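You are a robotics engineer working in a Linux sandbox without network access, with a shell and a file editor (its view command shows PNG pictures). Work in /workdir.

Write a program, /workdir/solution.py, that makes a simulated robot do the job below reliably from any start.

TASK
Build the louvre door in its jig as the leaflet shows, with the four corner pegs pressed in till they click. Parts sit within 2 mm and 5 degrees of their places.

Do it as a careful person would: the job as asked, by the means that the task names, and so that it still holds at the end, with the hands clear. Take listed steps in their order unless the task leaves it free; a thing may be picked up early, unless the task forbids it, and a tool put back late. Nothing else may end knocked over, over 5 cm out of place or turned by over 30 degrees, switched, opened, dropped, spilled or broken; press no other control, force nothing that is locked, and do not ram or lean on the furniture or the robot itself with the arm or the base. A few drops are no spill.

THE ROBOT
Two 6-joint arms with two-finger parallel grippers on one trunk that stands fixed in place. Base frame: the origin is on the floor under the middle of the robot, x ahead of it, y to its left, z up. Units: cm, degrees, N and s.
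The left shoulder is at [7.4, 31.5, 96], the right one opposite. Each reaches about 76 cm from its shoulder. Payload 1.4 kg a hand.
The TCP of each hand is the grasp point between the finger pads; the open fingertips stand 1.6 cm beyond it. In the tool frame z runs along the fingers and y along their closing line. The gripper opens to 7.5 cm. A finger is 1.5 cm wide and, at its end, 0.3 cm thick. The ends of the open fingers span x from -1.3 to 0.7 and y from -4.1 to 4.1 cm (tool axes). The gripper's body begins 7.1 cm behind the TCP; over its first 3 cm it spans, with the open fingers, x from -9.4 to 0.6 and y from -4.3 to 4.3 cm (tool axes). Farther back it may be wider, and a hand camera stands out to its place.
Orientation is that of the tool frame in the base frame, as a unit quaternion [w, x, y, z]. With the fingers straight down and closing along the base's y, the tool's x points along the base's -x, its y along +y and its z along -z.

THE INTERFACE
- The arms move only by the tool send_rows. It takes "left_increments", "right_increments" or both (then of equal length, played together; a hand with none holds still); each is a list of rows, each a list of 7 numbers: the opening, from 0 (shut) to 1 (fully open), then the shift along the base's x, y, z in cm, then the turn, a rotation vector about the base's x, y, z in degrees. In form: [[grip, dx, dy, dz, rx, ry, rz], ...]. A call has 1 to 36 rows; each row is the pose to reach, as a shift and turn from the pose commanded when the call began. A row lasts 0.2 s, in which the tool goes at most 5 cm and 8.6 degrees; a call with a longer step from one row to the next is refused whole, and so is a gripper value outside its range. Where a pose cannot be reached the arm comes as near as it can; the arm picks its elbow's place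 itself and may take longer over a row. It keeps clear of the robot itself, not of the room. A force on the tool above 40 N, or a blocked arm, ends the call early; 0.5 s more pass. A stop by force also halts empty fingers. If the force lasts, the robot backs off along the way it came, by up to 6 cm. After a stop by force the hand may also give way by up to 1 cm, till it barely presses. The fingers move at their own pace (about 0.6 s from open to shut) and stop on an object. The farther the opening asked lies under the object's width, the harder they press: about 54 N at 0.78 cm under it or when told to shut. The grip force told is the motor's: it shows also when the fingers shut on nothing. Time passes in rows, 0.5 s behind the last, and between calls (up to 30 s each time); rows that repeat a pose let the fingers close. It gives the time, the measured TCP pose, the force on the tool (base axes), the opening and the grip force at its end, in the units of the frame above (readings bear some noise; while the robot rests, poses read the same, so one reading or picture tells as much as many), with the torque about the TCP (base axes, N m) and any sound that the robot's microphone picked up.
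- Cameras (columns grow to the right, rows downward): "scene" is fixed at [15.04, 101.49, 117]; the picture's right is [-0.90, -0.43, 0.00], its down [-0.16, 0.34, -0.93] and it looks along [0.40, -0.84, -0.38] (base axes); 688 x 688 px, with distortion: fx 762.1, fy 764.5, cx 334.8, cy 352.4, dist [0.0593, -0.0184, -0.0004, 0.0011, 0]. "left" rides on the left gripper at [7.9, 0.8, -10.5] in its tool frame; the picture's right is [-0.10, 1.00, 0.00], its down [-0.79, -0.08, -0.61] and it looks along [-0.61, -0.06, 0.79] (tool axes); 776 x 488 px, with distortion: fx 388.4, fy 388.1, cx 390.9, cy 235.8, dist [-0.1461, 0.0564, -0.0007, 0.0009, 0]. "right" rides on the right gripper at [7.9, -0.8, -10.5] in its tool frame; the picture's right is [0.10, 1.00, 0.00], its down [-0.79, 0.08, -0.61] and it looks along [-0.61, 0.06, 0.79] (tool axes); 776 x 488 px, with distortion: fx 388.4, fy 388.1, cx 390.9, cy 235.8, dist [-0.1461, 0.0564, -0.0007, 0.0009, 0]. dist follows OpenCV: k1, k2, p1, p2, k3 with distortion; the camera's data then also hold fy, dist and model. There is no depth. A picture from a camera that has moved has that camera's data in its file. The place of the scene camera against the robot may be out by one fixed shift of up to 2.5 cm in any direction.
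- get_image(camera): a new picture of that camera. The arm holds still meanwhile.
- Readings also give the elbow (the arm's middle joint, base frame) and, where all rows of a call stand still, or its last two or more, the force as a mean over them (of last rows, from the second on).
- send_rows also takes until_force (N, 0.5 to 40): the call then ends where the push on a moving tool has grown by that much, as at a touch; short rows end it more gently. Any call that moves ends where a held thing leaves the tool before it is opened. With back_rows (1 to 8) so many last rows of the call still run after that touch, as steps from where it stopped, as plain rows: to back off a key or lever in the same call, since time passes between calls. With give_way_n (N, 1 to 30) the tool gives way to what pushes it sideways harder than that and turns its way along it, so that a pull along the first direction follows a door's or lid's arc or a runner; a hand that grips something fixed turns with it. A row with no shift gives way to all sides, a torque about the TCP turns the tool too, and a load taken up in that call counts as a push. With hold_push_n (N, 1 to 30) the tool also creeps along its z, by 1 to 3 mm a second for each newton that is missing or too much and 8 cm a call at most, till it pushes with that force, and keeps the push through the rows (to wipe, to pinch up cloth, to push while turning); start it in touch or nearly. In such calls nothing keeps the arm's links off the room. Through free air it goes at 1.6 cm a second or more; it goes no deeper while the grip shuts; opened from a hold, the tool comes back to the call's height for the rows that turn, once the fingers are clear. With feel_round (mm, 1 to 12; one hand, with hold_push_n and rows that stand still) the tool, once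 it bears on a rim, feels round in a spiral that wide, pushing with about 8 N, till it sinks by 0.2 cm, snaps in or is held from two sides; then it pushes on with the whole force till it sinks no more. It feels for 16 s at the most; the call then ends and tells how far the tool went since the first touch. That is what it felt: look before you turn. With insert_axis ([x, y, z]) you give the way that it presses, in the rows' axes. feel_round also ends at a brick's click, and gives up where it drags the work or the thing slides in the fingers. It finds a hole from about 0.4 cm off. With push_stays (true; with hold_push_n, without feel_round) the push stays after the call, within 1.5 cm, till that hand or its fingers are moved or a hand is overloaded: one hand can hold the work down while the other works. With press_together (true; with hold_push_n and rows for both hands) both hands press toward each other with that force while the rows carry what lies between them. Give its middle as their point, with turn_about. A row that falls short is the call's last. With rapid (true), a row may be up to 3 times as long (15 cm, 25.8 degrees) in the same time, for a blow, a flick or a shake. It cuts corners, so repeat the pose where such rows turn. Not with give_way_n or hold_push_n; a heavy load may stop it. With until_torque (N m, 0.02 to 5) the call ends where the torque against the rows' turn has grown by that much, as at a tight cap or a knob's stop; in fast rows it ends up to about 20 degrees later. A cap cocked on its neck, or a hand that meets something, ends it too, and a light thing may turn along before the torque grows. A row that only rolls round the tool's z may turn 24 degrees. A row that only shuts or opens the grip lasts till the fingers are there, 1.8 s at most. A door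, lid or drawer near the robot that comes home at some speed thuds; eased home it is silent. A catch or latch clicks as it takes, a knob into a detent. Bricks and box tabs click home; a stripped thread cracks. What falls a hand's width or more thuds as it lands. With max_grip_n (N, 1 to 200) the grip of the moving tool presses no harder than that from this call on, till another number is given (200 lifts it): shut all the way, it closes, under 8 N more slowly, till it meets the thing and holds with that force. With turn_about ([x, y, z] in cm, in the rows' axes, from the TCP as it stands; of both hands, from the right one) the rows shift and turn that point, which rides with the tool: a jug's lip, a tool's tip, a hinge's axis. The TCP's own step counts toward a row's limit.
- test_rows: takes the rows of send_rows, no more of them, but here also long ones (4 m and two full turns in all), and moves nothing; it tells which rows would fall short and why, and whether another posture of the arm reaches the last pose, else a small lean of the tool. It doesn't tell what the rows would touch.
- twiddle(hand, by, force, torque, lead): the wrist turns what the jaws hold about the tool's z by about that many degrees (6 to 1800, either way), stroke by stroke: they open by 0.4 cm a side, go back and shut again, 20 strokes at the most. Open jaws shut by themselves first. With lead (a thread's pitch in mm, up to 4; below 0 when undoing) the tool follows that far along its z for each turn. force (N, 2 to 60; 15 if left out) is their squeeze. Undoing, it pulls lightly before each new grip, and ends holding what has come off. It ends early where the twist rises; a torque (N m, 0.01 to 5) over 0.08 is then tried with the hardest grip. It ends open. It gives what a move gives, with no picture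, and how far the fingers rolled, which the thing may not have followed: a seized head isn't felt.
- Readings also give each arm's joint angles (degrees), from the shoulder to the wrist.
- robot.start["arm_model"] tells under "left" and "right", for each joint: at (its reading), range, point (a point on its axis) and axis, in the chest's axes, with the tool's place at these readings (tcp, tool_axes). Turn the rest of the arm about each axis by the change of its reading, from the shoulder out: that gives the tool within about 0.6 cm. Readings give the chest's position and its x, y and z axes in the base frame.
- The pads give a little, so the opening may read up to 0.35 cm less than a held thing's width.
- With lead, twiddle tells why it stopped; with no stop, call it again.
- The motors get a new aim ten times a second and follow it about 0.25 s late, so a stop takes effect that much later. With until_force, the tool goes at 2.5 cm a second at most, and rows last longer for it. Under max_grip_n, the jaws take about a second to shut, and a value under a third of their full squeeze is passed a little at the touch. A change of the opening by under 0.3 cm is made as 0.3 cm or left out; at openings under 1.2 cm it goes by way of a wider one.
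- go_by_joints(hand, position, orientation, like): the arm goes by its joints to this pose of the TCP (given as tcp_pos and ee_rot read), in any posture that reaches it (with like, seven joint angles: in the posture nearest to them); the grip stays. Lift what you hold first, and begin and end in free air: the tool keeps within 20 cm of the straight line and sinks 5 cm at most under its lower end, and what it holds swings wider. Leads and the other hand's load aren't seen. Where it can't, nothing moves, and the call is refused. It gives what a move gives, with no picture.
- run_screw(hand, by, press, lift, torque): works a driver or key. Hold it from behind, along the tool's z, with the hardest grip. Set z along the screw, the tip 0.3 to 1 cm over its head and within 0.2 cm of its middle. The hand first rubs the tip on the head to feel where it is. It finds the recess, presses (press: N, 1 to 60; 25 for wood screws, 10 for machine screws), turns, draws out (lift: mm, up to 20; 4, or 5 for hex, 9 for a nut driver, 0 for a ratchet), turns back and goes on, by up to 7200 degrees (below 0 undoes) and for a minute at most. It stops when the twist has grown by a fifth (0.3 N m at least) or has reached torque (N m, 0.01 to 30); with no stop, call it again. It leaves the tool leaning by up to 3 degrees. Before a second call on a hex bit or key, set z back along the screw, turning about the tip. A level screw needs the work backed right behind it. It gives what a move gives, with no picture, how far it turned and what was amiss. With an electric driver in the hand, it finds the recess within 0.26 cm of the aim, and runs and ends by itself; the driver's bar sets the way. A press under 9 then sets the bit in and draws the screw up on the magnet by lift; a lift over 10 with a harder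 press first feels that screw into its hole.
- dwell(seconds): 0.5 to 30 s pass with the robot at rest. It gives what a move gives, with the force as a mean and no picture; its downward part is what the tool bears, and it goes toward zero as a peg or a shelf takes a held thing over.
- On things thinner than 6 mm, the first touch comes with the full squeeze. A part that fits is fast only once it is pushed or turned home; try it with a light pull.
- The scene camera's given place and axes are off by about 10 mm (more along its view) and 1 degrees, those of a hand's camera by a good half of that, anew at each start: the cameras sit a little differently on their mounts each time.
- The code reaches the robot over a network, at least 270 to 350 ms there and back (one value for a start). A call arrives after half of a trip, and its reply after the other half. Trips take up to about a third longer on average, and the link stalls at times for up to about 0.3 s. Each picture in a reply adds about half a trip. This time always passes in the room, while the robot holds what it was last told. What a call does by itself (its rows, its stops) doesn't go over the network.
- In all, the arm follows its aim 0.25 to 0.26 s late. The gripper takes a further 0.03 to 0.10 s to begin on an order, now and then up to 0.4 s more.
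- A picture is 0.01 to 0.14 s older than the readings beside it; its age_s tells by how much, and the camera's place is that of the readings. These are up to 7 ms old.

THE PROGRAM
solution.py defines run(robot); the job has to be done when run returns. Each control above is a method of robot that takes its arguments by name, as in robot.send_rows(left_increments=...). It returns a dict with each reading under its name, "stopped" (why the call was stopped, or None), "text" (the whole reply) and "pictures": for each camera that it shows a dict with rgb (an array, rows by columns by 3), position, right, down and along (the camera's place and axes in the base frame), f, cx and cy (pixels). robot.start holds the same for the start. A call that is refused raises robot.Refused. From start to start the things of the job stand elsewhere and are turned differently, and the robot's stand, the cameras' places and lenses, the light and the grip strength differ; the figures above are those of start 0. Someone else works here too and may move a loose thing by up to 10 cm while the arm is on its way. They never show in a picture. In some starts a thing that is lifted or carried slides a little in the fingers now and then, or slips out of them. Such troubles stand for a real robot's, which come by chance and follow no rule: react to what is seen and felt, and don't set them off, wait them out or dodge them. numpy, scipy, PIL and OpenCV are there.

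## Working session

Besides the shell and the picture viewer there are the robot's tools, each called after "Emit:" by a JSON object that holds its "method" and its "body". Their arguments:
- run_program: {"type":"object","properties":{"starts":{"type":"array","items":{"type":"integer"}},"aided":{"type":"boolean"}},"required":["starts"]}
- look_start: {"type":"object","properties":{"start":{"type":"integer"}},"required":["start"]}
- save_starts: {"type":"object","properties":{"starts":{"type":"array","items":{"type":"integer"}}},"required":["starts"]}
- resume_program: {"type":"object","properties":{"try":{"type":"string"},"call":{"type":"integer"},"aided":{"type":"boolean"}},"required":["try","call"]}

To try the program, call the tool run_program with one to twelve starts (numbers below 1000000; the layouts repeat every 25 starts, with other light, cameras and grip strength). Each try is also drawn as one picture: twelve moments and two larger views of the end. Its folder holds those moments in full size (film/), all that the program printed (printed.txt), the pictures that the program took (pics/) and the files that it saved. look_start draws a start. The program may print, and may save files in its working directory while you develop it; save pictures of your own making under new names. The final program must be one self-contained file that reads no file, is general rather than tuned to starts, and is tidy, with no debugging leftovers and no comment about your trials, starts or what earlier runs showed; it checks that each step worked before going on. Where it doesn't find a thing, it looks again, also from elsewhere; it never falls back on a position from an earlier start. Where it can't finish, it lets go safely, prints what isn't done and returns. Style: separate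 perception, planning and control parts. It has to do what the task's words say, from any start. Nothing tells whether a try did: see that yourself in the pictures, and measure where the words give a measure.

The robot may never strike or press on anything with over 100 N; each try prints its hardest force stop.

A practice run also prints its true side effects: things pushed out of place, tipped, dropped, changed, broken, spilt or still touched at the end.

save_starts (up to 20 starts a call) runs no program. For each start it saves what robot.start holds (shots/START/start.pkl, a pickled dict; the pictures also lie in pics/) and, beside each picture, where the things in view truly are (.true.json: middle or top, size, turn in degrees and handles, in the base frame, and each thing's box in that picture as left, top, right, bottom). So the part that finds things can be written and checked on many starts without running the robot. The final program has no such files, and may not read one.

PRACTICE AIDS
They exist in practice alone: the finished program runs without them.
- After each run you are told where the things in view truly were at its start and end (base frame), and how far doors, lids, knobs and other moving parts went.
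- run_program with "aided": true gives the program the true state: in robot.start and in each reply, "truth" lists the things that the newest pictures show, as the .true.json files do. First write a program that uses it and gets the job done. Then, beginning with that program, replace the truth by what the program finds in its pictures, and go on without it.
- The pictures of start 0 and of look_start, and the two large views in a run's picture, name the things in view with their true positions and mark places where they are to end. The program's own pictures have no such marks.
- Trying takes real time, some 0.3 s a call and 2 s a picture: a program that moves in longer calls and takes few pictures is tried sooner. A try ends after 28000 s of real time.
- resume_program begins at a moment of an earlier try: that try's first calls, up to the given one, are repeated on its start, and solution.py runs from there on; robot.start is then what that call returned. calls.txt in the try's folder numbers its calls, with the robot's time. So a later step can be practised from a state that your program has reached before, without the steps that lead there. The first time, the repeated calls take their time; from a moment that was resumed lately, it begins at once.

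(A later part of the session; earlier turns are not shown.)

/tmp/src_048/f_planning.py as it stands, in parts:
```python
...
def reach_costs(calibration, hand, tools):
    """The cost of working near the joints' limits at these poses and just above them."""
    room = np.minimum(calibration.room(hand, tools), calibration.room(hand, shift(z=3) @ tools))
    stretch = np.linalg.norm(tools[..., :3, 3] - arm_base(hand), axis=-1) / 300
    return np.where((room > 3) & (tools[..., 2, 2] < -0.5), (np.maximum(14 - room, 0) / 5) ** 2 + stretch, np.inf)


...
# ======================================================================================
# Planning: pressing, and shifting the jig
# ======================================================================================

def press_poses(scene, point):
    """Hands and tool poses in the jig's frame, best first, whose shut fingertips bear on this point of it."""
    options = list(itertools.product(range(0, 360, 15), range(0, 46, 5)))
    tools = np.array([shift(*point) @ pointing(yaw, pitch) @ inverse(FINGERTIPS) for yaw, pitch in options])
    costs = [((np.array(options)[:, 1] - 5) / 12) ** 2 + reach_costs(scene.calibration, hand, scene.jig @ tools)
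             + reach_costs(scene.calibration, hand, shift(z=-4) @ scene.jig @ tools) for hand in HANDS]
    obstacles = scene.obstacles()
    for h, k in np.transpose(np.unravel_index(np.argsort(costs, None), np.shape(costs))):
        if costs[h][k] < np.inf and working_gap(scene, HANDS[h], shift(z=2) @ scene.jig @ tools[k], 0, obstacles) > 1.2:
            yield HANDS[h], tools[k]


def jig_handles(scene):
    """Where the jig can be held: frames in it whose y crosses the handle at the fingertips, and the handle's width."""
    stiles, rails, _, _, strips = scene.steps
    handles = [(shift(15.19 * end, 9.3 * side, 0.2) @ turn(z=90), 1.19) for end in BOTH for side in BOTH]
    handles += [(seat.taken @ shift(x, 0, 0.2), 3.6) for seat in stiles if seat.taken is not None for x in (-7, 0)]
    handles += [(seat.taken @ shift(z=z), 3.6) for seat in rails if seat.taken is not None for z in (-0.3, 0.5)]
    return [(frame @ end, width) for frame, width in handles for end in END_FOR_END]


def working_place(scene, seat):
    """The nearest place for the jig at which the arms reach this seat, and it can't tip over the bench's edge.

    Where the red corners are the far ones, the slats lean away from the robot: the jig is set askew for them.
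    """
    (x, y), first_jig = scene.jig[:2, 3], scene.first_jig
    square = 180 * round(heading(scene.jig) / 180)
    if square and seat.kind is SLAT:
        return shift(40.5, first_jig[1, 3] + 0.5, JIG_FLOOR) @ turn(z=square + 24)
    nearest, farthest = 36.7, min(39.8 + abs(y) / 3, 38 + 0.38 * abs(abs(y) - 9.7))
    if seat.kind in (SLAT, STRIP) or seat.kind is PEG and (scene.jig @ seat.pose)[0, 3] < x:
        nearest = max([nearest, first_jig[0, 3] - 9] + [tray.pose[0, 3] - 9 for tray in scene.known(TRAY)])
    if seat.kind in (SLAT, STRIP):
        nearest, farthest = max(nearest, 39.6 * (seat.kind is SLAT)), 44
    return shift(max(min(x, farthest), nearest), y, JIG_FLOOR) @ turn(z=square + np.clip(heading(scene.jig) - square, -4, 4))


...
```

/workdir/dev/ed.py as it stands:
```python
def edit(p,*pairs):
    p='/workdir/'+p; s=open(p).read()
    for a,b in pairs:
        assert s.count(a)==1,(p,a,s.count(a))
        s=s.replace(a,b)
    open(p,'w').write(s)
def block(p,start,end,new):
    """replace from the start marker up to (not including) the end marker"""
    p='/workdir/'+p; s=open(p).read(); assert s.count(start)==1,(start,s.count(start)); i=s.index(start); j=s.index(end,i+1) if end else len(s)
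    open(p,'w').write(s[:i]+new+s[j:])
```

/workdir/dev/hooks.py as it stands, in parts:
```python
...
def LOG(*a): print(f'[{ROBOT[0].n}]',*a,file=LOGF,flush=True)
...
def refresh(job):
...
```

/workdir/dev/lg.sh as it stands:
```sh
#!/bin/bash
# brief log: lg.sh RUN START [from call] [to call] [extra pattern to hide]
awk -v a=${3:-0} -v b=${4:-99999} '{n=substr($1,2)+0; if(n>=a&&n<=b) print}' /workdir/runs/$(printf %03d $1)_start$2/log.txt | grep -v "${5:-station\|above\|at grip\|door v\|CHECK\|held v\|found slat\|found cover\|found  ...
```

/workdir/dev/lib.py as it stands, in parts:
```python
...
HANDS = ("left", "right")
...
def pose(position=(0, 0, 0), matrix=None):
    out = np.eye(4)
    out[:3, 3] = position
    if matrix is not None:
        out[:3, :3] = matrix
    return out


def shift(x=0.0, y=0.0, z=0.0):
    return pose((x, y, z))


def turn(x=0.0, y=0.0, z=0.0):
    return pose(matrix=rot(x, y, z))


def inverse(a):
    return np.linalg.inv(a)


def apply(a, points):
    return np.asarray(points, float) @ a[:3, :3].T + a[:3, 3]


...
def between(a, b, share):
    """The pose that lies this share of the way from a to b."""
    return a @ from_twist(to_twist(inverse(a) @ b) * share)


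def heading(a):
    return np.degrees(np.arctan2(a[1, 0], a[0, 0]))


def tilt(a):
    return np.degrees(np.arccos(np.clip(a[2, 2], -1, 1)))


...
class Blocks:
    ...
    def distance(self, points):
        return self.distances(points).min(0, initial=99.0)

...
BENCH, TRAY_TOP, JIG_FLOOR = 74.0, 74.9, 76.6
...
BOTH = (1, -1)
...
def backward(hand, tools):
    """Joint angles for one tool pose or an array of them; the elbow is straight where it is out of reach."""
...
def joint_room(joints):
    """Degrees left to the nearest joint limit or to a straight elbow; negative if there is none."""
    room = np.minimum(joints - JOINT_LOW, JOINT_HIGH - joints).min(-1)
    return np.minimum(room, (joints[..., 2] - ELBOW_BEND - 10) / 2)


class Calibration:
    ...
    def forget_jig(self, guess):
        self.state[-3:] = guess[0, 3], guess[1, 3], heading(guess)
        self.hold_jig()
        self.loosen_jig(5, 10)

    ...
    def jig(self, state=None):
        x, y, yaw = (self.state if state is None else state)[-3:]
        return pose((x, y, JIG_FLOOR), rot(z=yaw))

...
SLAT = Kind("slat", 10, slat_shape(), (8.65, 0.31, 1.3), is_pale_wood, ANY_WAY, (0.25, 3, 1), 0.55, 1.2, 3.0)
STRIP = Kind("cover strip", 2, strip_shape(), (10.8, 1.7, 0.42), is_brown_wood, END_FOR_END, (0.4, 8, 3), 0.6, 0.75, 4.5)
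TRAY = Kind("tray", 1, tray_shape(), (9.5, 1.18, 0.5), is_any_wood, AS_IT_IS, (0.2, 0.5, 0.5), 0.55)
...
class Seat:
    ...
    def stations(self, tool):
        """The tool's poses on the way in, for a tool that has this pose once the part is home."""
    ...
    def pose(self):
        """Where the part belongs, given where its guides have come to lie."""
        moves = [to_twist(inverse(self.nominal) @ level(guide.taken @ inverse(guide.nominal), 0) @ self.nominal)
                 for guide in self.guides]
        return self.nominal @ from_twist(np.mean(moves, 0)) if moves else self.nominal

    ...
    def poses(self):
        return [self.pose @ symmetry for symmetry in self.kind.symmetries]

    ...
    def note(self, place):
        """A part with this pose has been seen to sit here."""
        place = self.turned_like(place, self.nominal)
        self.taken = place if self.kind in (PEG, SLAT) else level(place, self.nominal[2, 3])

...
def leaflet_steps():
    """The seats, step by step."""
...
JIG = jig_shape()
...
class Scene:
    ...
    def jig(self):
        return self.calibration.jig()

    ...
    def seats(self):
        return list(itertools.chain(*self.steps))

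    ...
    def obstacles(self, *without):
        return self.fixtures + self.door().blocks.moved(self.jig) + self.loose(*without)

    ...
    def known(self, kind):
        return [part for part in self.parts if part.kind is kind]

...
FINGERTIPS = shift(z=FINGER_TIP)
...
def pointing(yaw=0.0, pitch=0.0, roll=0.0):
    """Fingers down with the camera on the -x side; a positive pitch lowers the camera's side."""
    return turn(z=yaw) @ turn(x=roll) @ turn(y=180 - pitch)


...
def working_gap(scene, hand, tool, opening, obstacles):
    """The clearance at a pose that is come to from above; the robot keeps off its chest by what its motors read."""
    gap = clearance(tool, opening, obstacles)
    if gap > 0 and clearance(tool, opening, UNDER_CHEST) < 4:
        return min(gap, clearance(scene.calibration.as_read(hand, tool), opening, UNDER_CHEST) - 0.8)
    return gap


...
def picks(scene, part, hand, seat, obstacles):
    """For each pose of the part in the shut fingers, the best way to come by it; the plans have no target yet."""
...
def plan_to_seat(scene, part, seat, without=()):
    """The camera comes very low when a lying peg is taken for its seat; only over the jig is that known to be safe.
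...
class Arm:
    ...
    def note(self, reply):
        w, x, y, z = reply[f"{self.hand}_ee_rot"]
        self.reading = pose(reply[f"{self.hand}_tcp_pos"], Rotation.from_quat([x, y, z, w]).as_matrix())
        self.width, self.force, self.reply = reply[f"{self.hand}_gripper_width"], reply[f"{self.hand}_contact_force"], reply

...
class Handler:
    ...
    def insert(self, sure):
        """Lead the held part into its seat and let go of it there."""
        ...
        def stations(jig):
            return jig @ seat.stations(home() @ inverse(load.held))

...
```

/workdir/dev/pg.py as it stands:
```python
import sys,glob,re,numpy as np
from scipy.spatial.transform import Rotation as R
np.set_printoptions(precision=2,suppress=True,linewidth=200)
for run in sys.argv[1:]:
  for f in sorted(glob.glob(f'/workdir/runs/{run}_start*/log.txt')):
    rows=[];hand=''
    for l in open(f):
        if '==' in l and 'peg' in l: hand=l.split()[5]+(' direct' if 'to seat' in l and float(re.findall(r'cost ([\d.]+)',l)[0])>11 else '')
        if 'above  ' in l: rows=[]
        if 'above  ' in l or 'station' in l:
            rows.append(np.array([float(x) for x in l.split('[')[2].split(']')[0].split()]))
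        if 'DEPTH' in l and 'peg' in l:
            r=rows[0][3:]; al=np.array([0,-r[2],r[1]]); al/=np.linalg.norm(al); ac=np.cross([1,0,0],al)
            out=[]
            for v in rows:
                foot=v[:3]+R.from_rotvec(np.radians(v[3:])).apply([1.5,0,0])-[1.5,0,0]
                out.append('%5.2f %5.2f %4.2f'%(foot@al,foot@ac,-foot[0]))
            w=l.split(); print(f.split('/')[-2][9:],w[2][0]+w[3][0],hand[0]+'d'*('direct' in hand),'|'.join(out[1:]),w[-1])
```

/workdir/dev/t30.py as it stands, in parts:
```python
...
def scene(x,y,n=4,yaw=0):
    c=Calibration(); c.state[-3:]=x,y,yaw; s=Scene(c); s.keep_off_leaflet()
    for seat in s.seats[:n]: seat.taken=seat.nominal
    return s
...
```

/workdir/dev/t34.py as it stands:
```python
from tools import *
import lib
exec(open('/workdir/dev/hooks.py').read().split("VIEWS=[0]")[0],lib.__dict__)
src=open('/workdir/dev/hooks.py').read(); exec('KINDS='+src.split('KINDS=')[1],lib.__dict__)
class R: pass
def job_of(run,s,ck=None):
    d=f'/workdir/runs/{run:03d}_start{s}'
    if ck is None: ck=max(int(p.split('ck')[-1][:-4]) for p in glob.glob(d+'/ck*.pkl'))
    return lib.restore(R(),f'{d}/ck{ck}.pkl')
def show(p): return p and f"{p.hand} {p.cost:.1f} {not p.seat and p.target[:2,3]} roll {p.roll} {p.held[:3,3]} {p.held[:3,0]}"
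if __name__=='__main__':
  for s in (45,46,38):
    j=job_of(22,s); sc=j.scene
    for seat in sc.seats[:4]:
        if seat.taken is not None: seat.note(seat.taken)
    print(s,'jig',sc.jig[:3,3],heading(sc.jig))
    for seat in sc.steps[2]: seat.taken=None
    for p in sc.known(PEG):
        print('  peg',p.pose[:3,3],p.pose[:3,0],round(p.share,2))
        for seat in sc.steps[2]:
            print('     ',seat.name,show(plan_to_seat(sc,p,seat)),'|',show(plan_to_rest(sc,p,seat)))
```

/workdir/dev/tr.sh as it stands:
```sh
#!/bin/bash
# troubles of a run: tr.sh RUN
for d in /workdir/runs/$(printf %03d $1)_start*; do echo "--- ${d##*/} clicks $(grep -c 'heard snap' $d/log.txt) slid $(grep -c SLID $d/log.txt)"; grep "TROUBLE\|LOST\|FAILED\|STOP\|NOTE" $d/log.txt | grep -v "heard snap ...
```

```bash
cd /workdir; dev/tr.sh 049 12; python dev/pg.py 049 | tail -30 | cut -c1-170
```

```text
--- 004_start20 clicks  slid 
217 fl l -0.20  0.08 0.70|-0.07  0.20 0.41| 0.02  0.17 0.34| 0.01  0.16 -0.15|-0.10  0.05 -0.20 -0.15
217 fr l -0.42 -0.01 0.58|-0.02 -0.25 0.18| 0.00 -0.26 0.06|-0.07 -0.31 -0.39|-0.12 -0.22 -0.38 -0.12
217 nl l -0.39  0.03 0.58|-0.07  0.19 0.44|-0.04  0.08 0.26|-0.10  0.11 -0.19|-0.02  0.14 -0.24 -0.16
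217 nr r -0.41  0.12 0.84| 0.13 -0.24 0.40| 0.02 -0.10 0.32|-0.04 -0.20 -0.64|-0.09 -0.16 -0.81 -0.28
222 fl l -0.42  0.10 0.73|-0.11 -0.19 0.39|-0.04 -0.14 0.36|-0.08 -0.17 -0.19|-0.16 -0.11 -0.24 -0.14
222 fr r -0.10 -0.09 0.67| 0.06 -0.20 0.49| 0.03 -0.13 0.47|-0.10 -0.16 -0.42|-0.09 -0.16 -0.43 -0.24
222 nl l -0.20  0.13 0.74|-0.02  0.10 0.54| 0.09  0.18 0.46| 0.05  0.29 -0.31| 0.05  0.25 -0.39 -0.23
222 nr r -0.38  0.05 0.52|-0.08 -0.11 0.31| 0.01 -0.12 0.16|-0.07 -0.14 -0.47|-0.09 -0.11 -0.51 -0.28
224 fl l -0.20  0.01 0.99| 0.20  0.28 0.72| 0.19  0.25 0.46| 0.02  0.20 -0.48|-0.05  0.21 -0.61 -0.25
224 fr r -0.30 -0.05 0.70|-0.08  0.14 0.40| 0.00  0.14 0.32|-0.04  0.11 -0.11|-0.13  0.07 -0.16 0.02
224 nl l -0.26 -0.10 0.92| 0.06  0.19 0.52| 0.16  0.16 0.43|-0.04  0.23 -0.39|-0.13  0.16 -0.62 -0.29
224 nr rd -0.26  0.02 0.77|-0.03 -0.15 0.41| 0.07 -0.15 0.30|-0.09 -0.11 -0.44|-0.14 -0.11 -0.72 -0.3
231 fl l -0.23 -0.03 0.87|-0.05 -0.16 0.63| 0.00 -0.18 0.51|-0.12 -0.21 -0.47|-0.29 -0.14 -0.59 -0.29
231 fr r -0.45 -0.00 0.76|-0.05  0.10 0.56| 0.06  0.13 0.40| 0.04  0.11 -0.23|-0.14  0.07 -0.30 -0.19
231 nl l -0.34  0.16 0.67|-0.07  0.24 0.50| 0.07  0.23 0.38|-0.09  0.39 -0.47|-0.16  0.36 -0.61 -0.29
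231 nr r -0.31  0.01 0.77|-0.09 -0.14 0.60| 0.08 -0.12 0.47|-0.07 -0.11 -0.48|-0.15 -0.08 -0.51 -0.29
233 fl l -0.49 -0.10 0.63|-0.09  0.06 0.29|-0.04 -0.01 0.22|-0.14 -0.01 -0.50|-0.16  0.02 -0.57 -0.29
233 fr l -0.22  0.02 0.85| 0.08 -0.19 0.43|-0.05 -0.11 0.35|-0.03 -0.03 -0.03|-0.04 -0.06 -0.11 0.03
233 nl l -0.44 -0.10 0.62|-0.10 -0.07 0.45| 0.03 -0.04 0.31|-0.11 -0.07 -0.43|-0.17 -0.00 -0.65 -0.29
233 nr r -0.23  0.03 0.88| 0.05 -0.05 0.54| 0.15 -0.04 0.46|-0.13 -0.15 -0.62|-0.17 -0.10 -0.66 -0.31dev/tr.sh: line 3: printf: 049: invalid octal number
grep: /workdir/runs/004_start20/log.txt: No such file or directory
grep: /workdir/runs/004_start20/log.txt: No such file or directory
grep: /workdir/runs/004_start20/log.txt: No such file or directory
```

View /workdir/runs/049_start233/film.png

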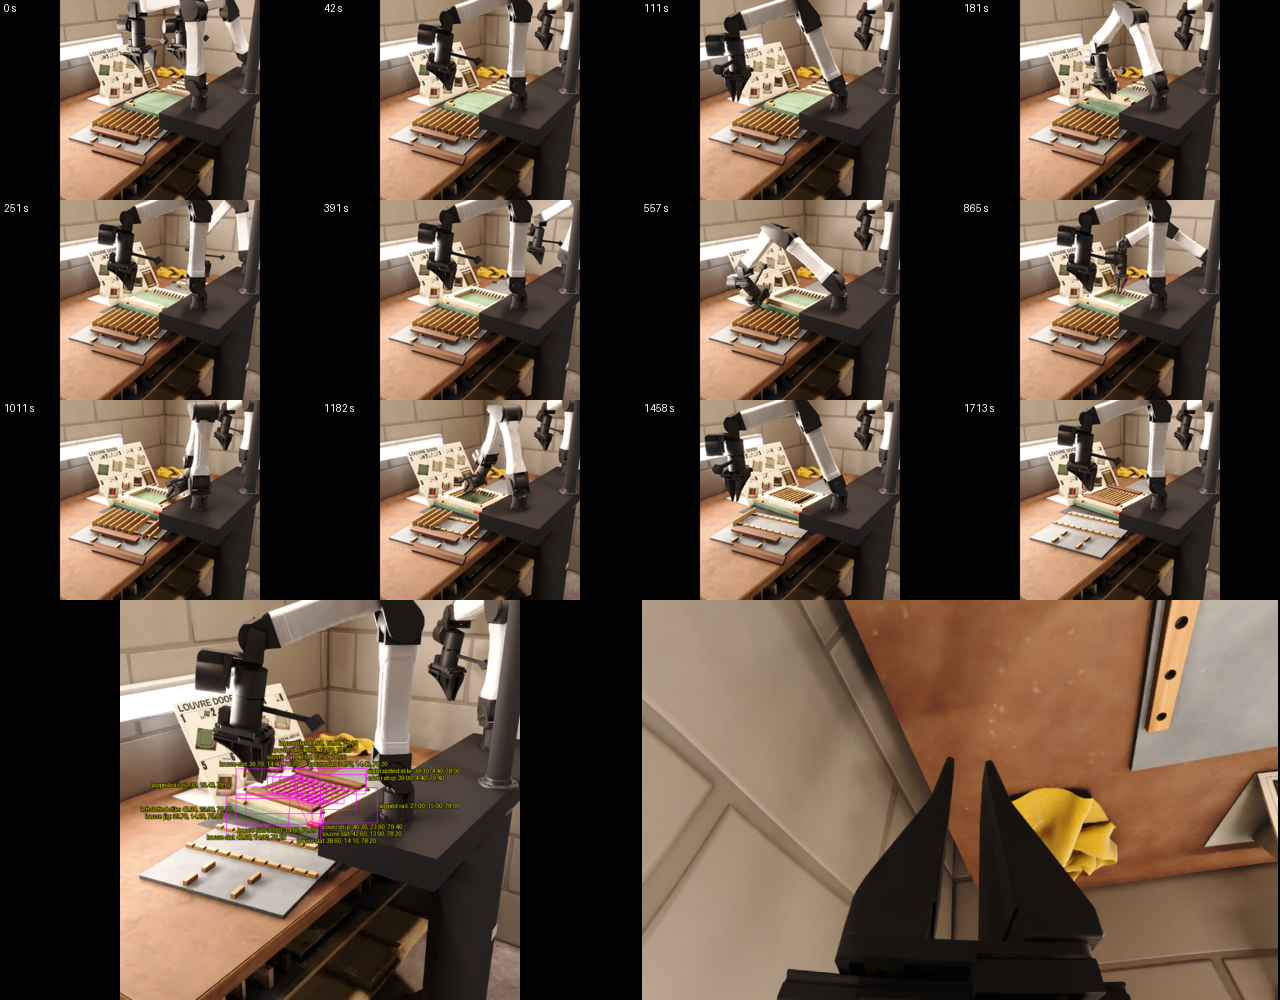

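```bash
cd /workdir; dev/tr.sh 49 12 | cut -c1-200
```

```text
--- 049_start217 clicks 4 slid 3
[155] STOP 155 stopped in row 4 (left hand): the held thing left the tool; the commanded pose is now the measu
[155] LOST a rail was lost [34.89 10.62 82.82]
[289] LOST a peg was lost [ 46.39 -20.38 75.58]
[905] TROUBLE the right cover strip does not sit right
--- 049_start222 clicks 4 slid 2
--- 049_start224 clicks 4 slid 2
[388] TROUBLE the jig had to be found anew
[852] TROUBLE the slat 9 does not go in
[910] TROUBLE the left cover strip does not sit right
--- 049_start231 clicks 4 slid 2
[207] TROUBLE the near rail does not go in
--- 049_start233 clicks 4 slid 1
[347] TROUBLE the jig had to be found anew
[851] TROUBLE the right cover strip cannot be handed over
[860] LOST a cover strip was lost [22.69 61.17 75.44]
```

```bash
cd /workdir; dev/lg.sh 49 233 835 901 | cut -c1-190 | head -70; echo; dev/lg.sh 49 233 335 352 | cut -c1-190 | head -40
```

```text
[835] either 41 0.85 41 0.85 gain 0 [ 0.37 -0.25 -0.28 -0.4 -0.45 -0.11]
[835] part v194 41 0.85 [ 0.4 -0.25 -0.27 -0.62 -0.31 -0.1 ]
[838] light width 3.36 [-0.24 -0.02 0. -0.18 -0.62 -0.29]
[844] either 40 0.87 42 0.93 gain 4 [ 0. -0.07 -0.17 -0.44 -1.98 -0.15]
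[851] laid v197 (38, 0.84, ([ 0.23, -0.16, -0.03, -0.03, -0.33, 0.16]))
[851] TROUBLE the right cover strip cannot be handed over
[851] == right cover strip left cost 14.2 to seat [22.68 61.23 75.46] roll 0 held [-4.44 0.12 2.34] [-0.98 -0. 0.17]
[853] either 37 0.80 37 0.80 gain 0 [-0.03 -0.04 -0.05 0.04 -0.15 -0.15]
[853] part v198 37 0.8 [ 0. -0.04 -0.05 0.02 -0.05 -0.12]
[857] light width 0.00 [-0.06 -0.31 -0.65 0.15 -0.29 -0.27]
[858] width 0.00
[860] LOST a cover strip was lost [22.69 61.17 75.44]
[870] close cover strip [22.42 60.67 75.36] 0.91 134 -> [22.35 60.64 75.44] [ 0.99 0.14 -0. ] 0.93 119 [202, 203]
[870] == right cover strip left cost 17.0 to seat [22.35 60.64 75.44] roll 0 held [-2.96 -0.15 1.1 ] [ 0.98 -0. 0.17]
[873] either 38 0.90 40 0.98 gain 4 [-0.18 -0.09 0.11 0.51 -0.24 -0.01]
[873] part v204 38 0.9 [-0.22 -0.07 0.04 0.4 -0.02 0.09]
[876] light width 3.36 [ 0.1 -0.11 -0.02 0.01 0.43 0.25]
[883] either 12 0.75 14 0.88 gain 3 [ 0.03 0.01 -0.44 -0.55 -2.37 -0.48]
[894] strained v207 n=529 s=0.86 [ 0.03 -0.16 -0.12 0.1 -0.45 -0.02]
[894] DEPTH right cover strip 0.08 0.18
[898] in seat [(50, 0.94), (44, 0.94)]
[898] RESULT right cover strip v208 (50, 0.94, ([ 0.1 , -0.15, -0.06, 0.23, -0.17, 0.12]), (-0.02))
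[900] in seat [(43, 0.83), (46, 0.88)]
[900] review left cover strip v209 (43, 0.83, (0.07))
[900] in seat [(47, 0.81), (49, 0.84)]
[900] review right cover strip v209 (47, 0.81, (0.06))

[336] either 48 0.80 51 0.85 gain 5 [ 0.24 -0.06 0.07 -0. 0.98 0.09]
[336] part v86 48 0.8 [ 0.23 -0.06 0.06 0. 0.32 -0. ]
[345] either 22 0.96 23 1.00 gain 2 [-0.08 -0. -0.08 -0. -0.85 0.04]
[347] find jig [(394, 0.83, [36.3, 14.1]), (111, 0.19, [31.0, -13.6]), (158, 0.36, [56.6, 40.4]), (393, 0.83, [36.3, 14.1])]
[347] TROUBLE the jig had to be found anew
[351] either 21 0.91 22 0.96 gain 2 [-0.07 0. -0.02 0. -0.39 0.04]
```

```bash
cd /workdir; cat dev/lg.sh; grep -n "^\[34[0-9]\]\|^\[35[0-2]\]" runs/049_start233/log.txt | cut -c1-170; grep -n "^\[38[0-9]\]\|^\[39[0-2]\]" runs/049_start224/log.txt | cut -c1-170; grep -n "^\[8[23][0-9]\]" runs/049_start233/log.txt | cut -c1-200 | head -20; cat dev/t46.py
```

```text
#!/bin/bash
# brief log: lg.sh RUN START [from call] [to call] [extra pattern to hide]
awk -v a=${3:-0} -v b=${4:-99999} '{n=substr($1,2)+0; if(n>=a&&n<=b) print}' /workdir/runs/$(printf %03d $1)_start$2/log.txt | grep -v "${5:-station\|above\|at grip\|door v\|CHECK\|held v\|found slat\|found cover\|found rail\|stile \[}" | sed 's/np.float64//g; s/array//g; s/  */ /g' | cut -c1-170
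206:[345]       either 22 0.96 23 1.00 gain 2 [-0.08 -0.   -0.08 -0.   -0.85  0.04]
207:[345]     held v88 n=22 s=0.96 [-0.01 -0.   -0.05 -0.   -0.43  0.05] 
208:[345]     door v88 n=223 s=0.69 [ 0.13 -0.14  0.07  0.3  -0.13 -0.01]
209:[347]     find jig [(394, 0.83, [36.3, 14.1]), (111, 0.19, [31.0, -13.6]), (158, 0.36, [56.6, 40.4]), (393, 0.83, [36.3, 14.1])]
210:[347] TROUBLE the jig had to be found anew
211:[351]       either 21 0.91 22 0.96 gain 2 [-0.07  0.   -0.02  0.   -0.39  0.04]
212:[351]     held v91 n=21 s=0.91 [-0.02 -0.   -0.01 -0.   -0.26  0.04] 
213:[351]     door v91 n=228 s=0.69 [ 0.2  -0.14  0.12  0.31 -0.21 -0.09]
225:[380]     at grip [-0.38 -0.18  0.4   0.38 -1.43  0.27]
226:[386]       either 18 0.82 18 0.86 gain 1 [ 0.03  0.   -0.1   0.01  0.74 -0.09]
227:[386]     held v97 n=18 s=0.82 [-0.03  0.   -0.08  0.    0.25 -0.06] 
228:[386]     door v97 n=275 s=0.70 [-0.03  0.12  0.1  -0.18  0.06  0.15]
229:[388]     find jig [(429, 0.88, [36.4, 4.4]), (193, 0.32, [35.4, 29.4]), (153, 0.39, [62.0, 2.6]), (426, 0.87, [36.4, 4.4])]
230:[388] TROUBLE the jig had to be found anew
231:[392]       either 19 0.86 18 0.86 gain -1 [ 0.12  0.   -0.03  0.01  0.44 -0.1 ]
232:[392]     held v100 n=19 s=0.86 [ 0.02  0.   -0.01  0.    0.18 -0.05] 
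233:[392]     door v100 n=284 s=0.68 [-0.15  0.15  0.02 -0.18  0.05  0.1 ]
572:[822]       either 20 0.69 21 0.66 gain -0 [0.   0.03 0.   0.05 0.7  0.35]
573:[822]     held v191 n=20 s=0.69 [ 0.01  0.03  0.02 -0.01  0.34  0.36] 
574:[822]     door v191 n=713 s=0.80 [ 0.06  0.05 -0.12 -0.39  0.03 -0.29]
575:[823]    above   [  0.03   0.01   1.86 -18.12   0.04   0.12]
576:[824]    station [  0.06   0.09   0.91 -18.01  -0.07   0.13]
577:[825]    station [  0.07   0.48   0.87 -18.96  -0.12   0.65]
578:[826]    station [ 0.3   0.33  0.6  -9.74 -0.78  0.04]
579:[827]    station [ 0.29  0.19  0.27 -0.05 -0.46  0.02]
580:[828]    station [ 0.32  0.15  0.24  0.18 -0.68  0.03]
581:[829]     strained v192 n=555 s=0.75 [ 0.01 -0.12 -0.17  0.11 -0.39 -0.11]
582:[829]    DEPTH left cover strip 0.32 0.34
583:[833]     door v193 n=837 s=0.79 [-0.05  0.02 -0.08 -0.05  0.38  0.02]
584:[833]       in seat [(42, 0.78), (45, 0.87)]
585:[833]   RESULT left cover strip v193 (42, 0.78, array([ 0.02,  0.06,  0.07,  0.13, -0.12,  0.5 ]), np.float64(0.1))
586:[833] CHECKPOINT
587:[833] == right cover strip left cost 13.9 to hand [22.02 61.64 75.56] roll 0 held [-4.22  0.09  3.16] [-0.94 -0.    0.34]
588:[835]       either 41 0.85 41 0.85 gain 0 [ 0.37 -0.25 -0.28 -0.4  -0.45 -0.11]
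589:[835]     part v194 41 0.85 [ 0.4  -0.25 -0.27 -0.62 -0.31 -0.1 ]
590:[837]     at grip [-0.22 -0.06 -0.25 -0.27 -0.61 -0.16]
591:[838]     light width 3.36 [-0.24 -0.02  0.   -0.18 -0.62 -0.29]
from t34 import *
# run:start:view:x:y:z  -> picture with the expected place marked
ims=[]
for a in sys.argv[1:]:
    r,s,k,*p=a.split(':'); v=load_view((int(r),int(s)),int(k)); i=v.rgb.copy(); cv2.putText(i,':'.join((r,s,k)),(5,480),0,.7,(255,0,255),2)
    if p: cv2.circle(i,tuple(v.pixels(np.array(p,float)).round().astype(int)),3,(0,255,255),-1)
    ims.append(i[:, 90:690])
save('/tmp/a.png',ims,3)
```

```bash
cd /workdir/dev; cat > t71.py <<'EOF'
from t34 import *
lib.LOG=lambda *a:None
j=job_of(34,75,188); lib.refresh(j); sc=j.scene
print(sc.jig[:3,3],heading(sc.jig),sc.first_jig[:3,3],heading(sc.first_jig))
for p in sc.parts: print(p.kind.name,p.pose[:3,3],round(heading(p.pose)),round(tilt(p.pose)))
for st in sc.steps[:3]:
    for s in st: s.note(s.nominal)
sc.parts=[p for p in sc.parts if p.kind in (SLAT,STRIP,TRAY)]
slats=sorted(sc.known(SLAT),key=lambda p:p.pose[0,3])
for x in (36.5,38,39.5,41):
  row=[]
  for h in (0,10,16,22):
    sc.calibration.state[-3:]=x,13.5,180+h
    cs=[]
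    for k in (0,1,9):
        seat=sc.steps[3][k]
        pl=plan_to_seat(sc,slats[2],seat)
        cs.append('  --' if pl is None else f'{pl.cost:4.1f}{pl.hand[0]}')
    row.append(' '.join(cs))
  print(x,' | '.join(row),flush=True)
sc.calibration.state[-3:]=38,13.5,200
print([ (round(p.pose[0,3]),show(plan_to_seat(sc,p,sc.steps[3][5]))) for p in slats])
print([ (round(p.pose[0,3]),show(plan_to_seat(sc,p,sc.steps[4][k]))) for p in sc.known(STRIP) for k in (0,1)])
EOF
time python t71.py
```

```text
[42.99 14.22 76.6 ] -177.03583796039652 [48.52 14.36 76.6 ] -176.13646977555067
right stile [ 53.05 -10.89  76.38] 1 0
rail [ 53.18 -17.51  76.32] 1 0
rail [ 53.33 -23.89  76.34] 1 1
tray [ 53.44 -29.13  75.45] 1 0
cover strip [48.98 61.9  76.64] 3 1
cover strip [49.39 56.07 76.61] 3 1
slat [51.47 44.29 76.55] 93 0
slat [45.28 43.92 76.45] 93 1
slat [48.39 44.11 76.51] 93 0
slat [54.56 44.43 76.55] 93 1
slat [36.   43.48 76.47] 93 0
slat [60.77 44.77 76.5 ] 93 0
slat [57.67 44.62 76.55] 93 0
slat [63.89 44.99 76.52] 92 1
slat [39.06 43.61 76.45] 93 1
slat [42.17 43.73 76.39] 93 1
left stile [52.89 -4.51 76.33] 1 1
36.5   --  1.6l   -- |   --  2.3l   -- |   --  1.6l 13.5l |   --  1.3l 13.2l
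38   --  2.0l   -- |   --  2.9l   -- |   --  2.0l   -- |   --  1.4l 15.6l
39.5   --  3.1l   -- |   --  3.7l   -- |   --  2.6l   -- |   --  1.9l 26.2l
41   --  4.5l   -- |   --  4.6l   -- |   --  3.1l   -- |   --  2.2l 25.8l
[(36, 'left 4.6 False roll 0 [-2.2  -0.    3.68] [-0.82  0.    0.57]'), (39, 'left 4.6 False roll 0 [-2.2  -0.    3.68] [-0.82  0.    0.57]'), (42, 'left 4.6 False roll 0 [-2.2  -0.    3.68] [-0.82 -0.    0.57]'), (45, 'left 6.0 False roll 0 [-1.1  0.   2.7] [-0.87 -0.    0.5 ]'), (48, 'left 5.1 False roll 0 [-2.4   0.    3.45] [-0.87 -0.    0.5 ]'), (51, 'left 4.6 False roll 0 [-2.2   0.    3.68] [-0.82 -0.    0.57]'), (55, 'left 4.6 False roll 0 [-2.2   0.    3.68] [-0.82 -0.    0.57]'), (58, 'left 7.1 False roll -10 [-2.21  0.12  3.68] [-0.82 -0.    0.57]'), (61, 'left 7.8 False roll -10 [-2.21  0.12  3.68] [-0.82 -0.    0.57]'), (64, 'left 9.6 False roll -20 [-2.23  0.24  3.65] [-0.82  0.    0.57]')]
[(49, 'left 3.6 False roll 0 [-4.27 -0.    3.02] [-0.94 -0.    0.34]'), (49, 'left 2.4 False roll 0 [-4.47 -0.    2.16] [-0.98 -0.    0.17]'), (49, 'left 3.5 False roll 0 [-4.27 -0.    3.02] [-0.94 -0.    0.34]'), (49, 'left 2.3 False roll 0 [-4.51 -0.    1.72] [-1.   -0.    0.09]')]
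real	0m31.501s
user	0m31.533s
sys	0m0.046s
```

View /workdir/runs/034_start75/film.png

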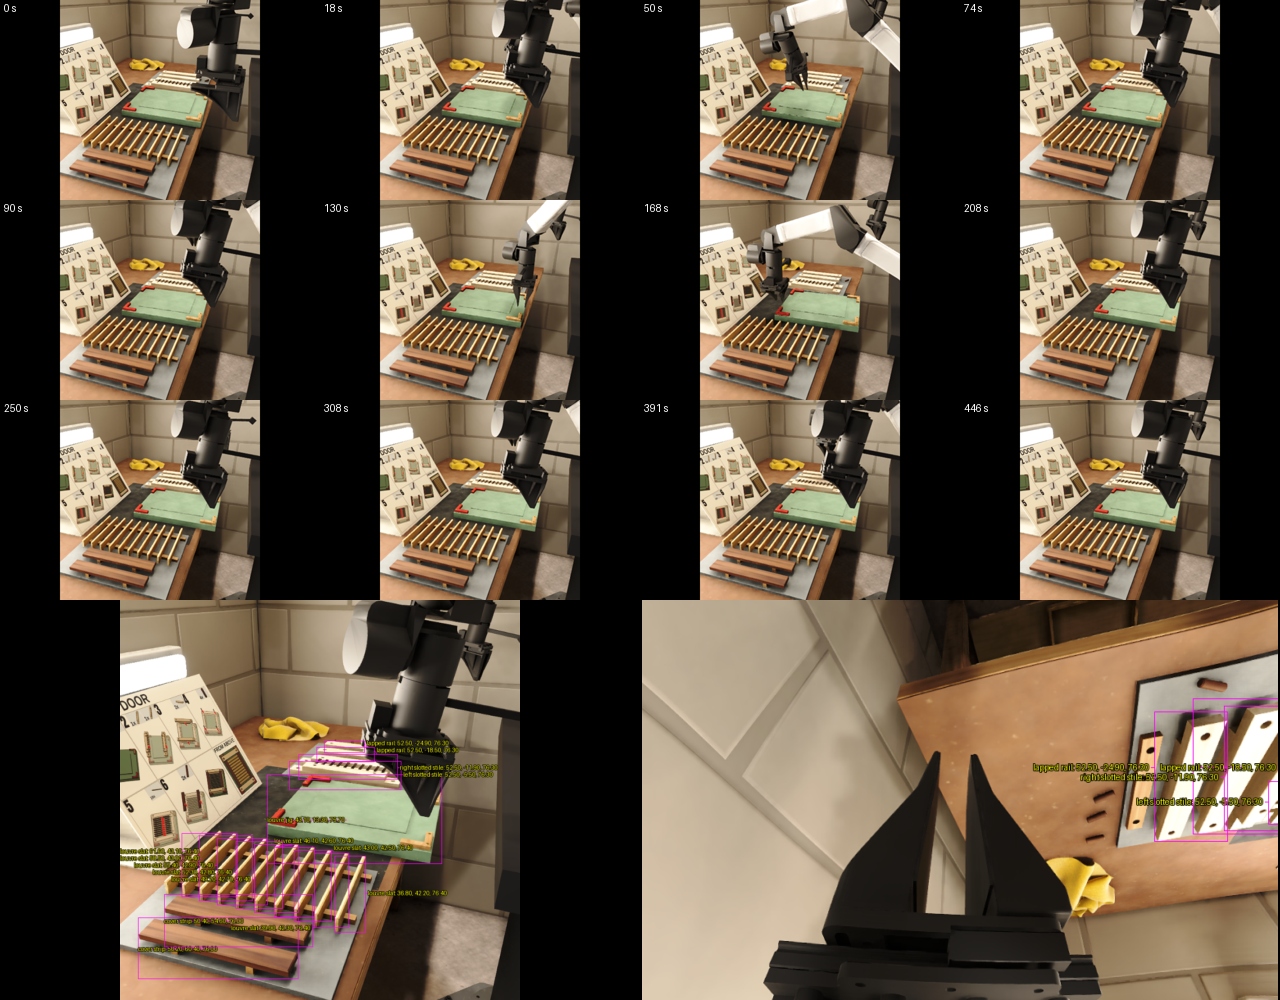

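```bash
cd /workdir/dev; cat > t72.py <<'EOF'
from t34 import *
lib.LOG=lambda *a:None
seat=leaflet_steps()[3][0]
def best(x,y,h,pmax,k=0):
    seat=leaflet_steps()[3][k]
    jig=shift(x,y,JIG_FLOOR)@turn(z=180+h); out=[]
    opts=[(e,p,o) for e in (0,180) for p in range(-pmax,pmax+1,5) for o in (-7,-5,-3,0,3,5,7)]
    tools=np.array([jig@seat.pose@turn(z=e)@shift(o,0,0.4)@pointing(0,p)@inverse(FINGERTIPS) for e,p,o in opts])
    for hand in HANDS:
        r=np.minimum(joint_room(backward(hand,tools)),joint_room(backward(hand,shift(*(jig@seat.pose)[:3,2]*4.5)@tools)))
        i=r.argmax(); out.append((round(r[i]),hand[0],opts[i]))
    return max(out)
for pmax in (40,55,70):
  print('pmax',pmax)
  for x in (36.5,38.5,41):
    print(x,[best(x,13.5,h,pmax) for h in (-20,0,10,20,30)])
EOF
time python t72.py
```

```text
pmax 40Traceback (most recent call last):
  File "/workdir/dev/t72.py", line 16, in <module>
    print(x,[best(x,13.5,h,pmax) for h in (-20,0,10,20,30)])
             ~~~~^^^^^^^^^^^^^^^
  File "/workdir/dev/t72.py", line 8, in best
    tools=np.array([jig@seat.pose@turn(z=e)@shift(o,0,0.4)@pointing(0,p)@inverse(FINGERTIPS) for e,p,o in opts])
                        ^^^^^^^^^
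  File "/workdir/dev/lib.py", line 960, in pose
    moves = [to_twist(inverse(self.nominal) @ level(guide.taken @ inverse(guide.nominal), 0) @ self.nominal)
                                                    ~~~~~~~~~~~~^~~~~~~~~~~~~~~~~~~~~~~~
ValueError: matmul: Input operand 0 does not have enough dimensions (has 0, gufunc core with signature (n?,k),(k,m?)->(n?,m?) requires 1)

real	0m0.410s
user	0m0.504s
sys	0m0.072s
```

```bash
cd /workdir/dev; sed -i 's/seat\.pose/seat.nominal/g' t72.py; time python t72.py
```

```text
pmax 40
36.5 [(19, 'r', (180, 40, -7)), (-5, 'r', (0, -40, 7)), (9, 'l', (180, -40, -5)), (15, 'l', (180, -40, 5)), (25, 'l', (0, 40, 0))]
38.5 [(13, 'r', (180, 40, -7)), (-5, 'r', (0, -40, 7)), (3, 'l', (180, -40, -7)), (13, 'l', (180, -40, 3)), (21, 'l', (0, 40, 0))]
41 [(-1, 'r', (180, 40, -7)), (-5, 'r', (0, -40, 5)), (-5, 'r', (0, -40, -5)), (8, 'l', (180, -40, 0)), (14, 'l', (0, 40, -3))]
pmax 55
36.5 [(33, 'r', (180, 55, -7)), (11, 'l', (180, -55, -7)), (17, 'l', (180, -55, 0)), (26, 'l', (0, 55, 0)), (30, 'l', (0, 50, -5))]
38.5 [(30, 'r', (180, 55, -7)), (3, 'l', (180, -55, -7)), (12, 'l', (180, -50, -3)), (21, 'l', (0, 55, 0)), (30, 'l', (0, 50, -5))]
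41 [(25, 'r', (180, 55, -7)), (-5, 'r', (0, -45, 7)), (11, 'l', (180, -55, -3)), (17, 'l', (180, -55, 5)), (26, 'l', (0, 55, -7))]
pmax 70
36.5 [(36, 'r', (180, 70, 0)), (19, 'r', (180, 70, -5)), (19, 'l', (0, 60, 7)), (26, 'l', (0, 55, 0)), (30, 'l', (0, 50, -5))]
38.5 [(35, 'r', (180, 70, -3)), (16, 'l', (180, -70, -5)), (18, 'l', (0, 65, 7)), (23, 'l', (0, 60, 7)), (30, 'l', (0, 50, -5))]
41 [(32, 'r', (180, 70, -3)), (11, 'l', (180, -70, -7)), (16, 'l', (180, -65, 0)), (21, 'l', (180, -65, 7)), (26, 'l', (0, 55, -7))]
real	0m0.942s
user	0m1.085s
sys	0m0.044s
```

```bash
cd /workdir/dev; cat > t73.py <<'EOF'
from t34 import *
lib.LOG=lambda *a:None
j=job_of(34,75,188); lib.refresh(j); sc=j.scene
print(sc.calibration.state[:6],sc.calibration.state[16:22])
for st in sc.steps[:3]:
    for s in st: s.note(s.nominal)
sc.parts=[p for p in sc.parts if p.kind in (SLAT,STRIP,TRAY)]
slats=sorted(sc.known(SLAT),key=lambda p:p.pose[0,3])
seat=sc.steps[3][0]; part=slats[2]; obs=sc.obstacles(part)
opts=list(picks(sc,part,'left',seat,obs)); print(len(opts))
for x,h in ((38,20),(38,24),(38,28)):
  sc.calibration.state[-3:]=x,13.5,180+h; obs=sc.obstacles(part)
  res=[]
  for plan,hold in opts:
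    for t in seat.poses:
        tool=sc.jig@t@inverse(hold)
        room=min(sc.calibration.room('left',tool),sc.calibration.room('left',shift(z=3)@tool))
        if room>-2:
            st=sc.jig@seat.stations(t@inverse(hold))[:2]
            res.append((round(float(room),1),round(plan.cost,1),round(working_gap(sc,'left',tool,1.2,obs),2),sc.calibration.room('left',st).round(),sc.calibration.room('left',shift(z=3)@st).round(),hold[:3,3],hold[:3,0],backward('left',tool).round(),round(tool[2,2],2)))
  print(x,h)
  for r in sorted(res,key=lambda r:-r[0])[:6]: print('  ',*r)
EOF
time python t73.py
```

```text
[-1.22  0.44 -0.47  2.31  0.85 -1.81] [ 1.37 -0.56  0.22 -2.83 -0.13 -0.25]
150
38 20
   13.7 14.2 -0.19 [-14.  -7.] [-17. -16.] [1.72 0.   1.31] [-0.77 -0.    0.64] [  4.  63.  60.  70.  40. -58.] -0.63
   12.9 9.2 -0.19 [-16.  -6.] [-19. -15.] [0.57 0.   2.28] [-0.77 -0.    0.64] [  3.  62.  62.  71.  40. -61.] -0.63
   11.9 6.2 -0.19 [-17.  -5.] [-20. -12.] [-0.58  0.    3.24] [-0.77 -0.    0.64] [  1.  61.  64.  72.  41. -63.] -0.63
   10.8 7.5 -0.19 [-16.  -5.] [-22. -12.] [-1.73  0.    4.21] [-0.77 -0.    0.64] [ -1.  60.  65.  73.  41. -66.] -0.63
   9.9 8.7 -0.19 [-15.  -6.] [-23. -12.] [-2.65  0.    4.98] [-0.77 -0.    0.64] [ -2.  60.  66.  74.  42. -68.] -0.63
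   9.7 13.4 -0.79 [ 5. 10.] [1. 5.] [0.53 0.   3.3 ] [ 0.77 -0.    0.64] [ -6.  58.  83.  63.  43. 107.] -0.63
38 24
   20.6 14.2 -0.19 [-4.  4.] [-15.  -2.] [1.72 0.   1.31] [-0.77 -0.    0.64] [  3.  59.  67.  63.  39. -54.] -0.63
   19.7 9.2 -0.19 [-3.  4.] [-11.  -2.] [0.57 0.   2.28] [-0.77 -0.    0.64] [  1.  58.  69.  64.  40. -57.] -0.63
   18.6 6.2 -0.19 [-3.  4.] [-10.  -2.] [-0.58  0.    3.24] [-0.77 -0.    0.64] [ -0.  57.  71.  65.  40. -59.] -0.63
   17.4 7.5 -0.19 [-3.  3.] [-9. -2.] [-1.73  0.    4.21] [-0.77 -0.    0.64] [ -2.  56.  73.  66.  41. -62.] -0.63
   16.4 8.7 -0.19 [-3.  2.] [-9. -3.] [-2.65  0.    4.98] [-0.77 -0.    0.64] [ -4.  56.  74.  67.  41. -64.] -0.63
   13.5 13.1 -0.17 [-14.  -8.] [-17. -16.] [1.71 0.   1.43] [-0.82 -0.    0.57] [  4.  62.  60.  70.  43. -55.] -0.67
38 28
   25.4 9.2 -0.19 [ 6. 11.] [0. 6.] [0.57 0.   2.28] [-0.77 -0.    0.64] [  0.  54.  76.  57.  39. -52.] -0.63
   25.1 6.2 -0.19 [ 6. 11.] [-0.  5.] [-0.58  0.    3.24] [-0.77 -0.    0.64] [ -1.  53.  78.  58.  40. -55.] -0.63
   24.4 14.2 -0.19 [ 6. 12.] [-0.  6.] [1.72 0.   1.31] [-0.77 -0.    0.64] [  2.  55.  74.  56.  39. -50.] -0.63
   23.9 7.5 -0.19 [ 5. 10.] [-1.  5.] [-1.73  0.    4.21] [-0.77 -0.    0.64] [ -3.  53.  80.  59.  40. -58.] -0.63
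   22.8 8.7 -0.19 [4. 9.] [-1.  4.] [-2.65  0.    4.98] [-0.77 -0.    0.64] [ -5.  52.  81.  60.  40. -60.] -0.63
   19.9 13.1 -0.17 [-5.  3.] [-16.  -3.] [1.71 0.   1.43] [-0.82 -0.    0.57] [  3.  58.  67.  63.  43. -51.] -0.67
real	0m1.398s
user	0m1.543s
sys	0m0.056s
```

```bash
cd /workdir; cp -r src /tmp/src_049; cat > /tmp/e2.py <<'EOF'
import sys; sys.path.insert(0,'/workdir/dev')
from ed import *
block('src/f_planning.py','def working_place(scene, seat):','    nearest, farthest = 36.7',
'''def working_place(scene, seat):
    """The nearest place for the jig at which the arms reach this seat, and it can't tip over the bench's edge."""
    (x, y), first_jig = scene.jig[:2, 3], scene.first_jig
    square = 90 * round(heading(scene.jig) / 90)
''')
s=open('/workdir/src/f_planning.py').read().rstrip('\n')+'''


def carrying_grip(scene, hand, handle, way):
    """The cost and the tool pose in the jig's frame for holding this handle while the jig goes through these poses."""
    tools = [handle @ end @ shift(z=0.012 * abs(pitch)) @ pointing(0, pitch) @ inverse(FINGERTIPS)
             for end in END_FOR_END for pitch in (0, -15, 15, 30)]
    costs = [reach_costs(scene.calibration, hand, way @ tool).max() + 5 * (1 + tool[2, 2]) for tool in tools]
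    obstacles = scene.fixtures + scene.loose()
    for k in np.argsort(costs):
        if costs[k] < np.inf and all(working_gap(scene, hand, place @ tools[k], 2.4, obstacles) > 0.3 for place in way):
            return costs[k], tools[k]
    return np.inf, None


def plan_turn(scene):
    """How both hands lift the jig by opposite corners and give it a quarter turn toward the leaflet's view of it.

    Gives the jig's poses on the way and each hand's tool pose in the jig's frame, or None.
    """
    square, loose, best, least = 90 * round(heading(scene.jig) / 90), scene.loose(), None, np.inf
    for yaw, ahead in itertools.product((90, -90) if abs(square) > 90 else (0, 12, -12), (0, 2)):
        end = max((shift(scene.jig[0, 3] + ahead, scene.first_jig[1, 3] + y, JIG_FLOOR) @ turn(z=yaw) for y in np.arange(-3, 3.1, 0.5)),
                  key=lambda place: min(loose.distance(apply(place, JIG.points)).min(), 1.6) - 0.01 * abs(place - scene.first_jig)[1, 3])
        way = np.array([scene.jig, *(shift(z=JIG_LIFT) @ between(scene.jig, end, share) for share in np.linspace(0, 1, 13)), end])
        for handle in JIG_CORNERS:
            if (way @ handle - way)[:, 1, 3].min() > 2:
                costs, tools = zip(*(carrying_grip(scene, hand, half @ handle, way) for hand, half in zip(HANDS, END_FOR_END)))
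                if (cost := sum(costs) + 3 * (0 < abs(yaw) < 90)) < least:
                    best, least = (way, dict(zip(HANDS, tools))), cost
                    LOG("   turn", yaw, end[:2, 3], handle[:2, 3], np.array(costs), [tool[:3, 2] for tool in tools])  # dev
    return best
'''
open('/workdir/src/f_planning.py','w').write(s)
edit('src/f_planning.py',
('''def press_poses(scene, point):
''','''JIG_LIFT, CORNER_WIDTH = 7.0, 1.19
JIG_CORNERS = [shift(x * end, y * side, 0.2) @ turn(z=yaw)
               for x, y, yaw in ((15.19, 9.3, 90), (12.3, 12.19, 0)) for end in BOTH for side in BOTH]


def press_poses(scene, point):
'''),
('''    handles = [(shift(15.19 * end, 9.3 * side, 0.2) @ turn(z=90), 1.19) for end in BOTH for side in BOTH]
''','''    handles = [(corner, CORNER_WIDTH) for corner in JIG_CORNERS[:4]]
'''),
("# Planning: pressing, and shifting the jig","# Planning: pressing, and shifting and turning the jig"))
EOF
python /tmp/e2.py; dev/build.sh dev/hooks.py dev/x8.py; cd dev; cat > t74.py <<'EOF'
from t34 import *
lib.LOG=print
j=job_of(34,75,188); lib.refresh(j); sc=j.scene
print(working_place(sc,sc.seats[0])[:2,3])
sc.calibration.state[-3:]=39.8,14.3,183
for k in range(2):
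    way,tools=plan_turn(sc)
    for h in HANDS: print(h,[ (backward(h,w@tools[h]).round(),) for w in way[[0,7,-1]]])
    sc.calibration.forget_jig(way[-1])
EOF
time python t74.py
```

```text
[39.72 14.22]Traceback (most recent call last):
  File "/workdir/dev/t74.py", line 7, in <module>
    way,tools=plan_turn(sc)
    ^^^^^^^^^
TypeError: cannot unpack non-iterable NoneType object

real	0m0.578s
user	0m0.658s
sys	0m0.046s
```

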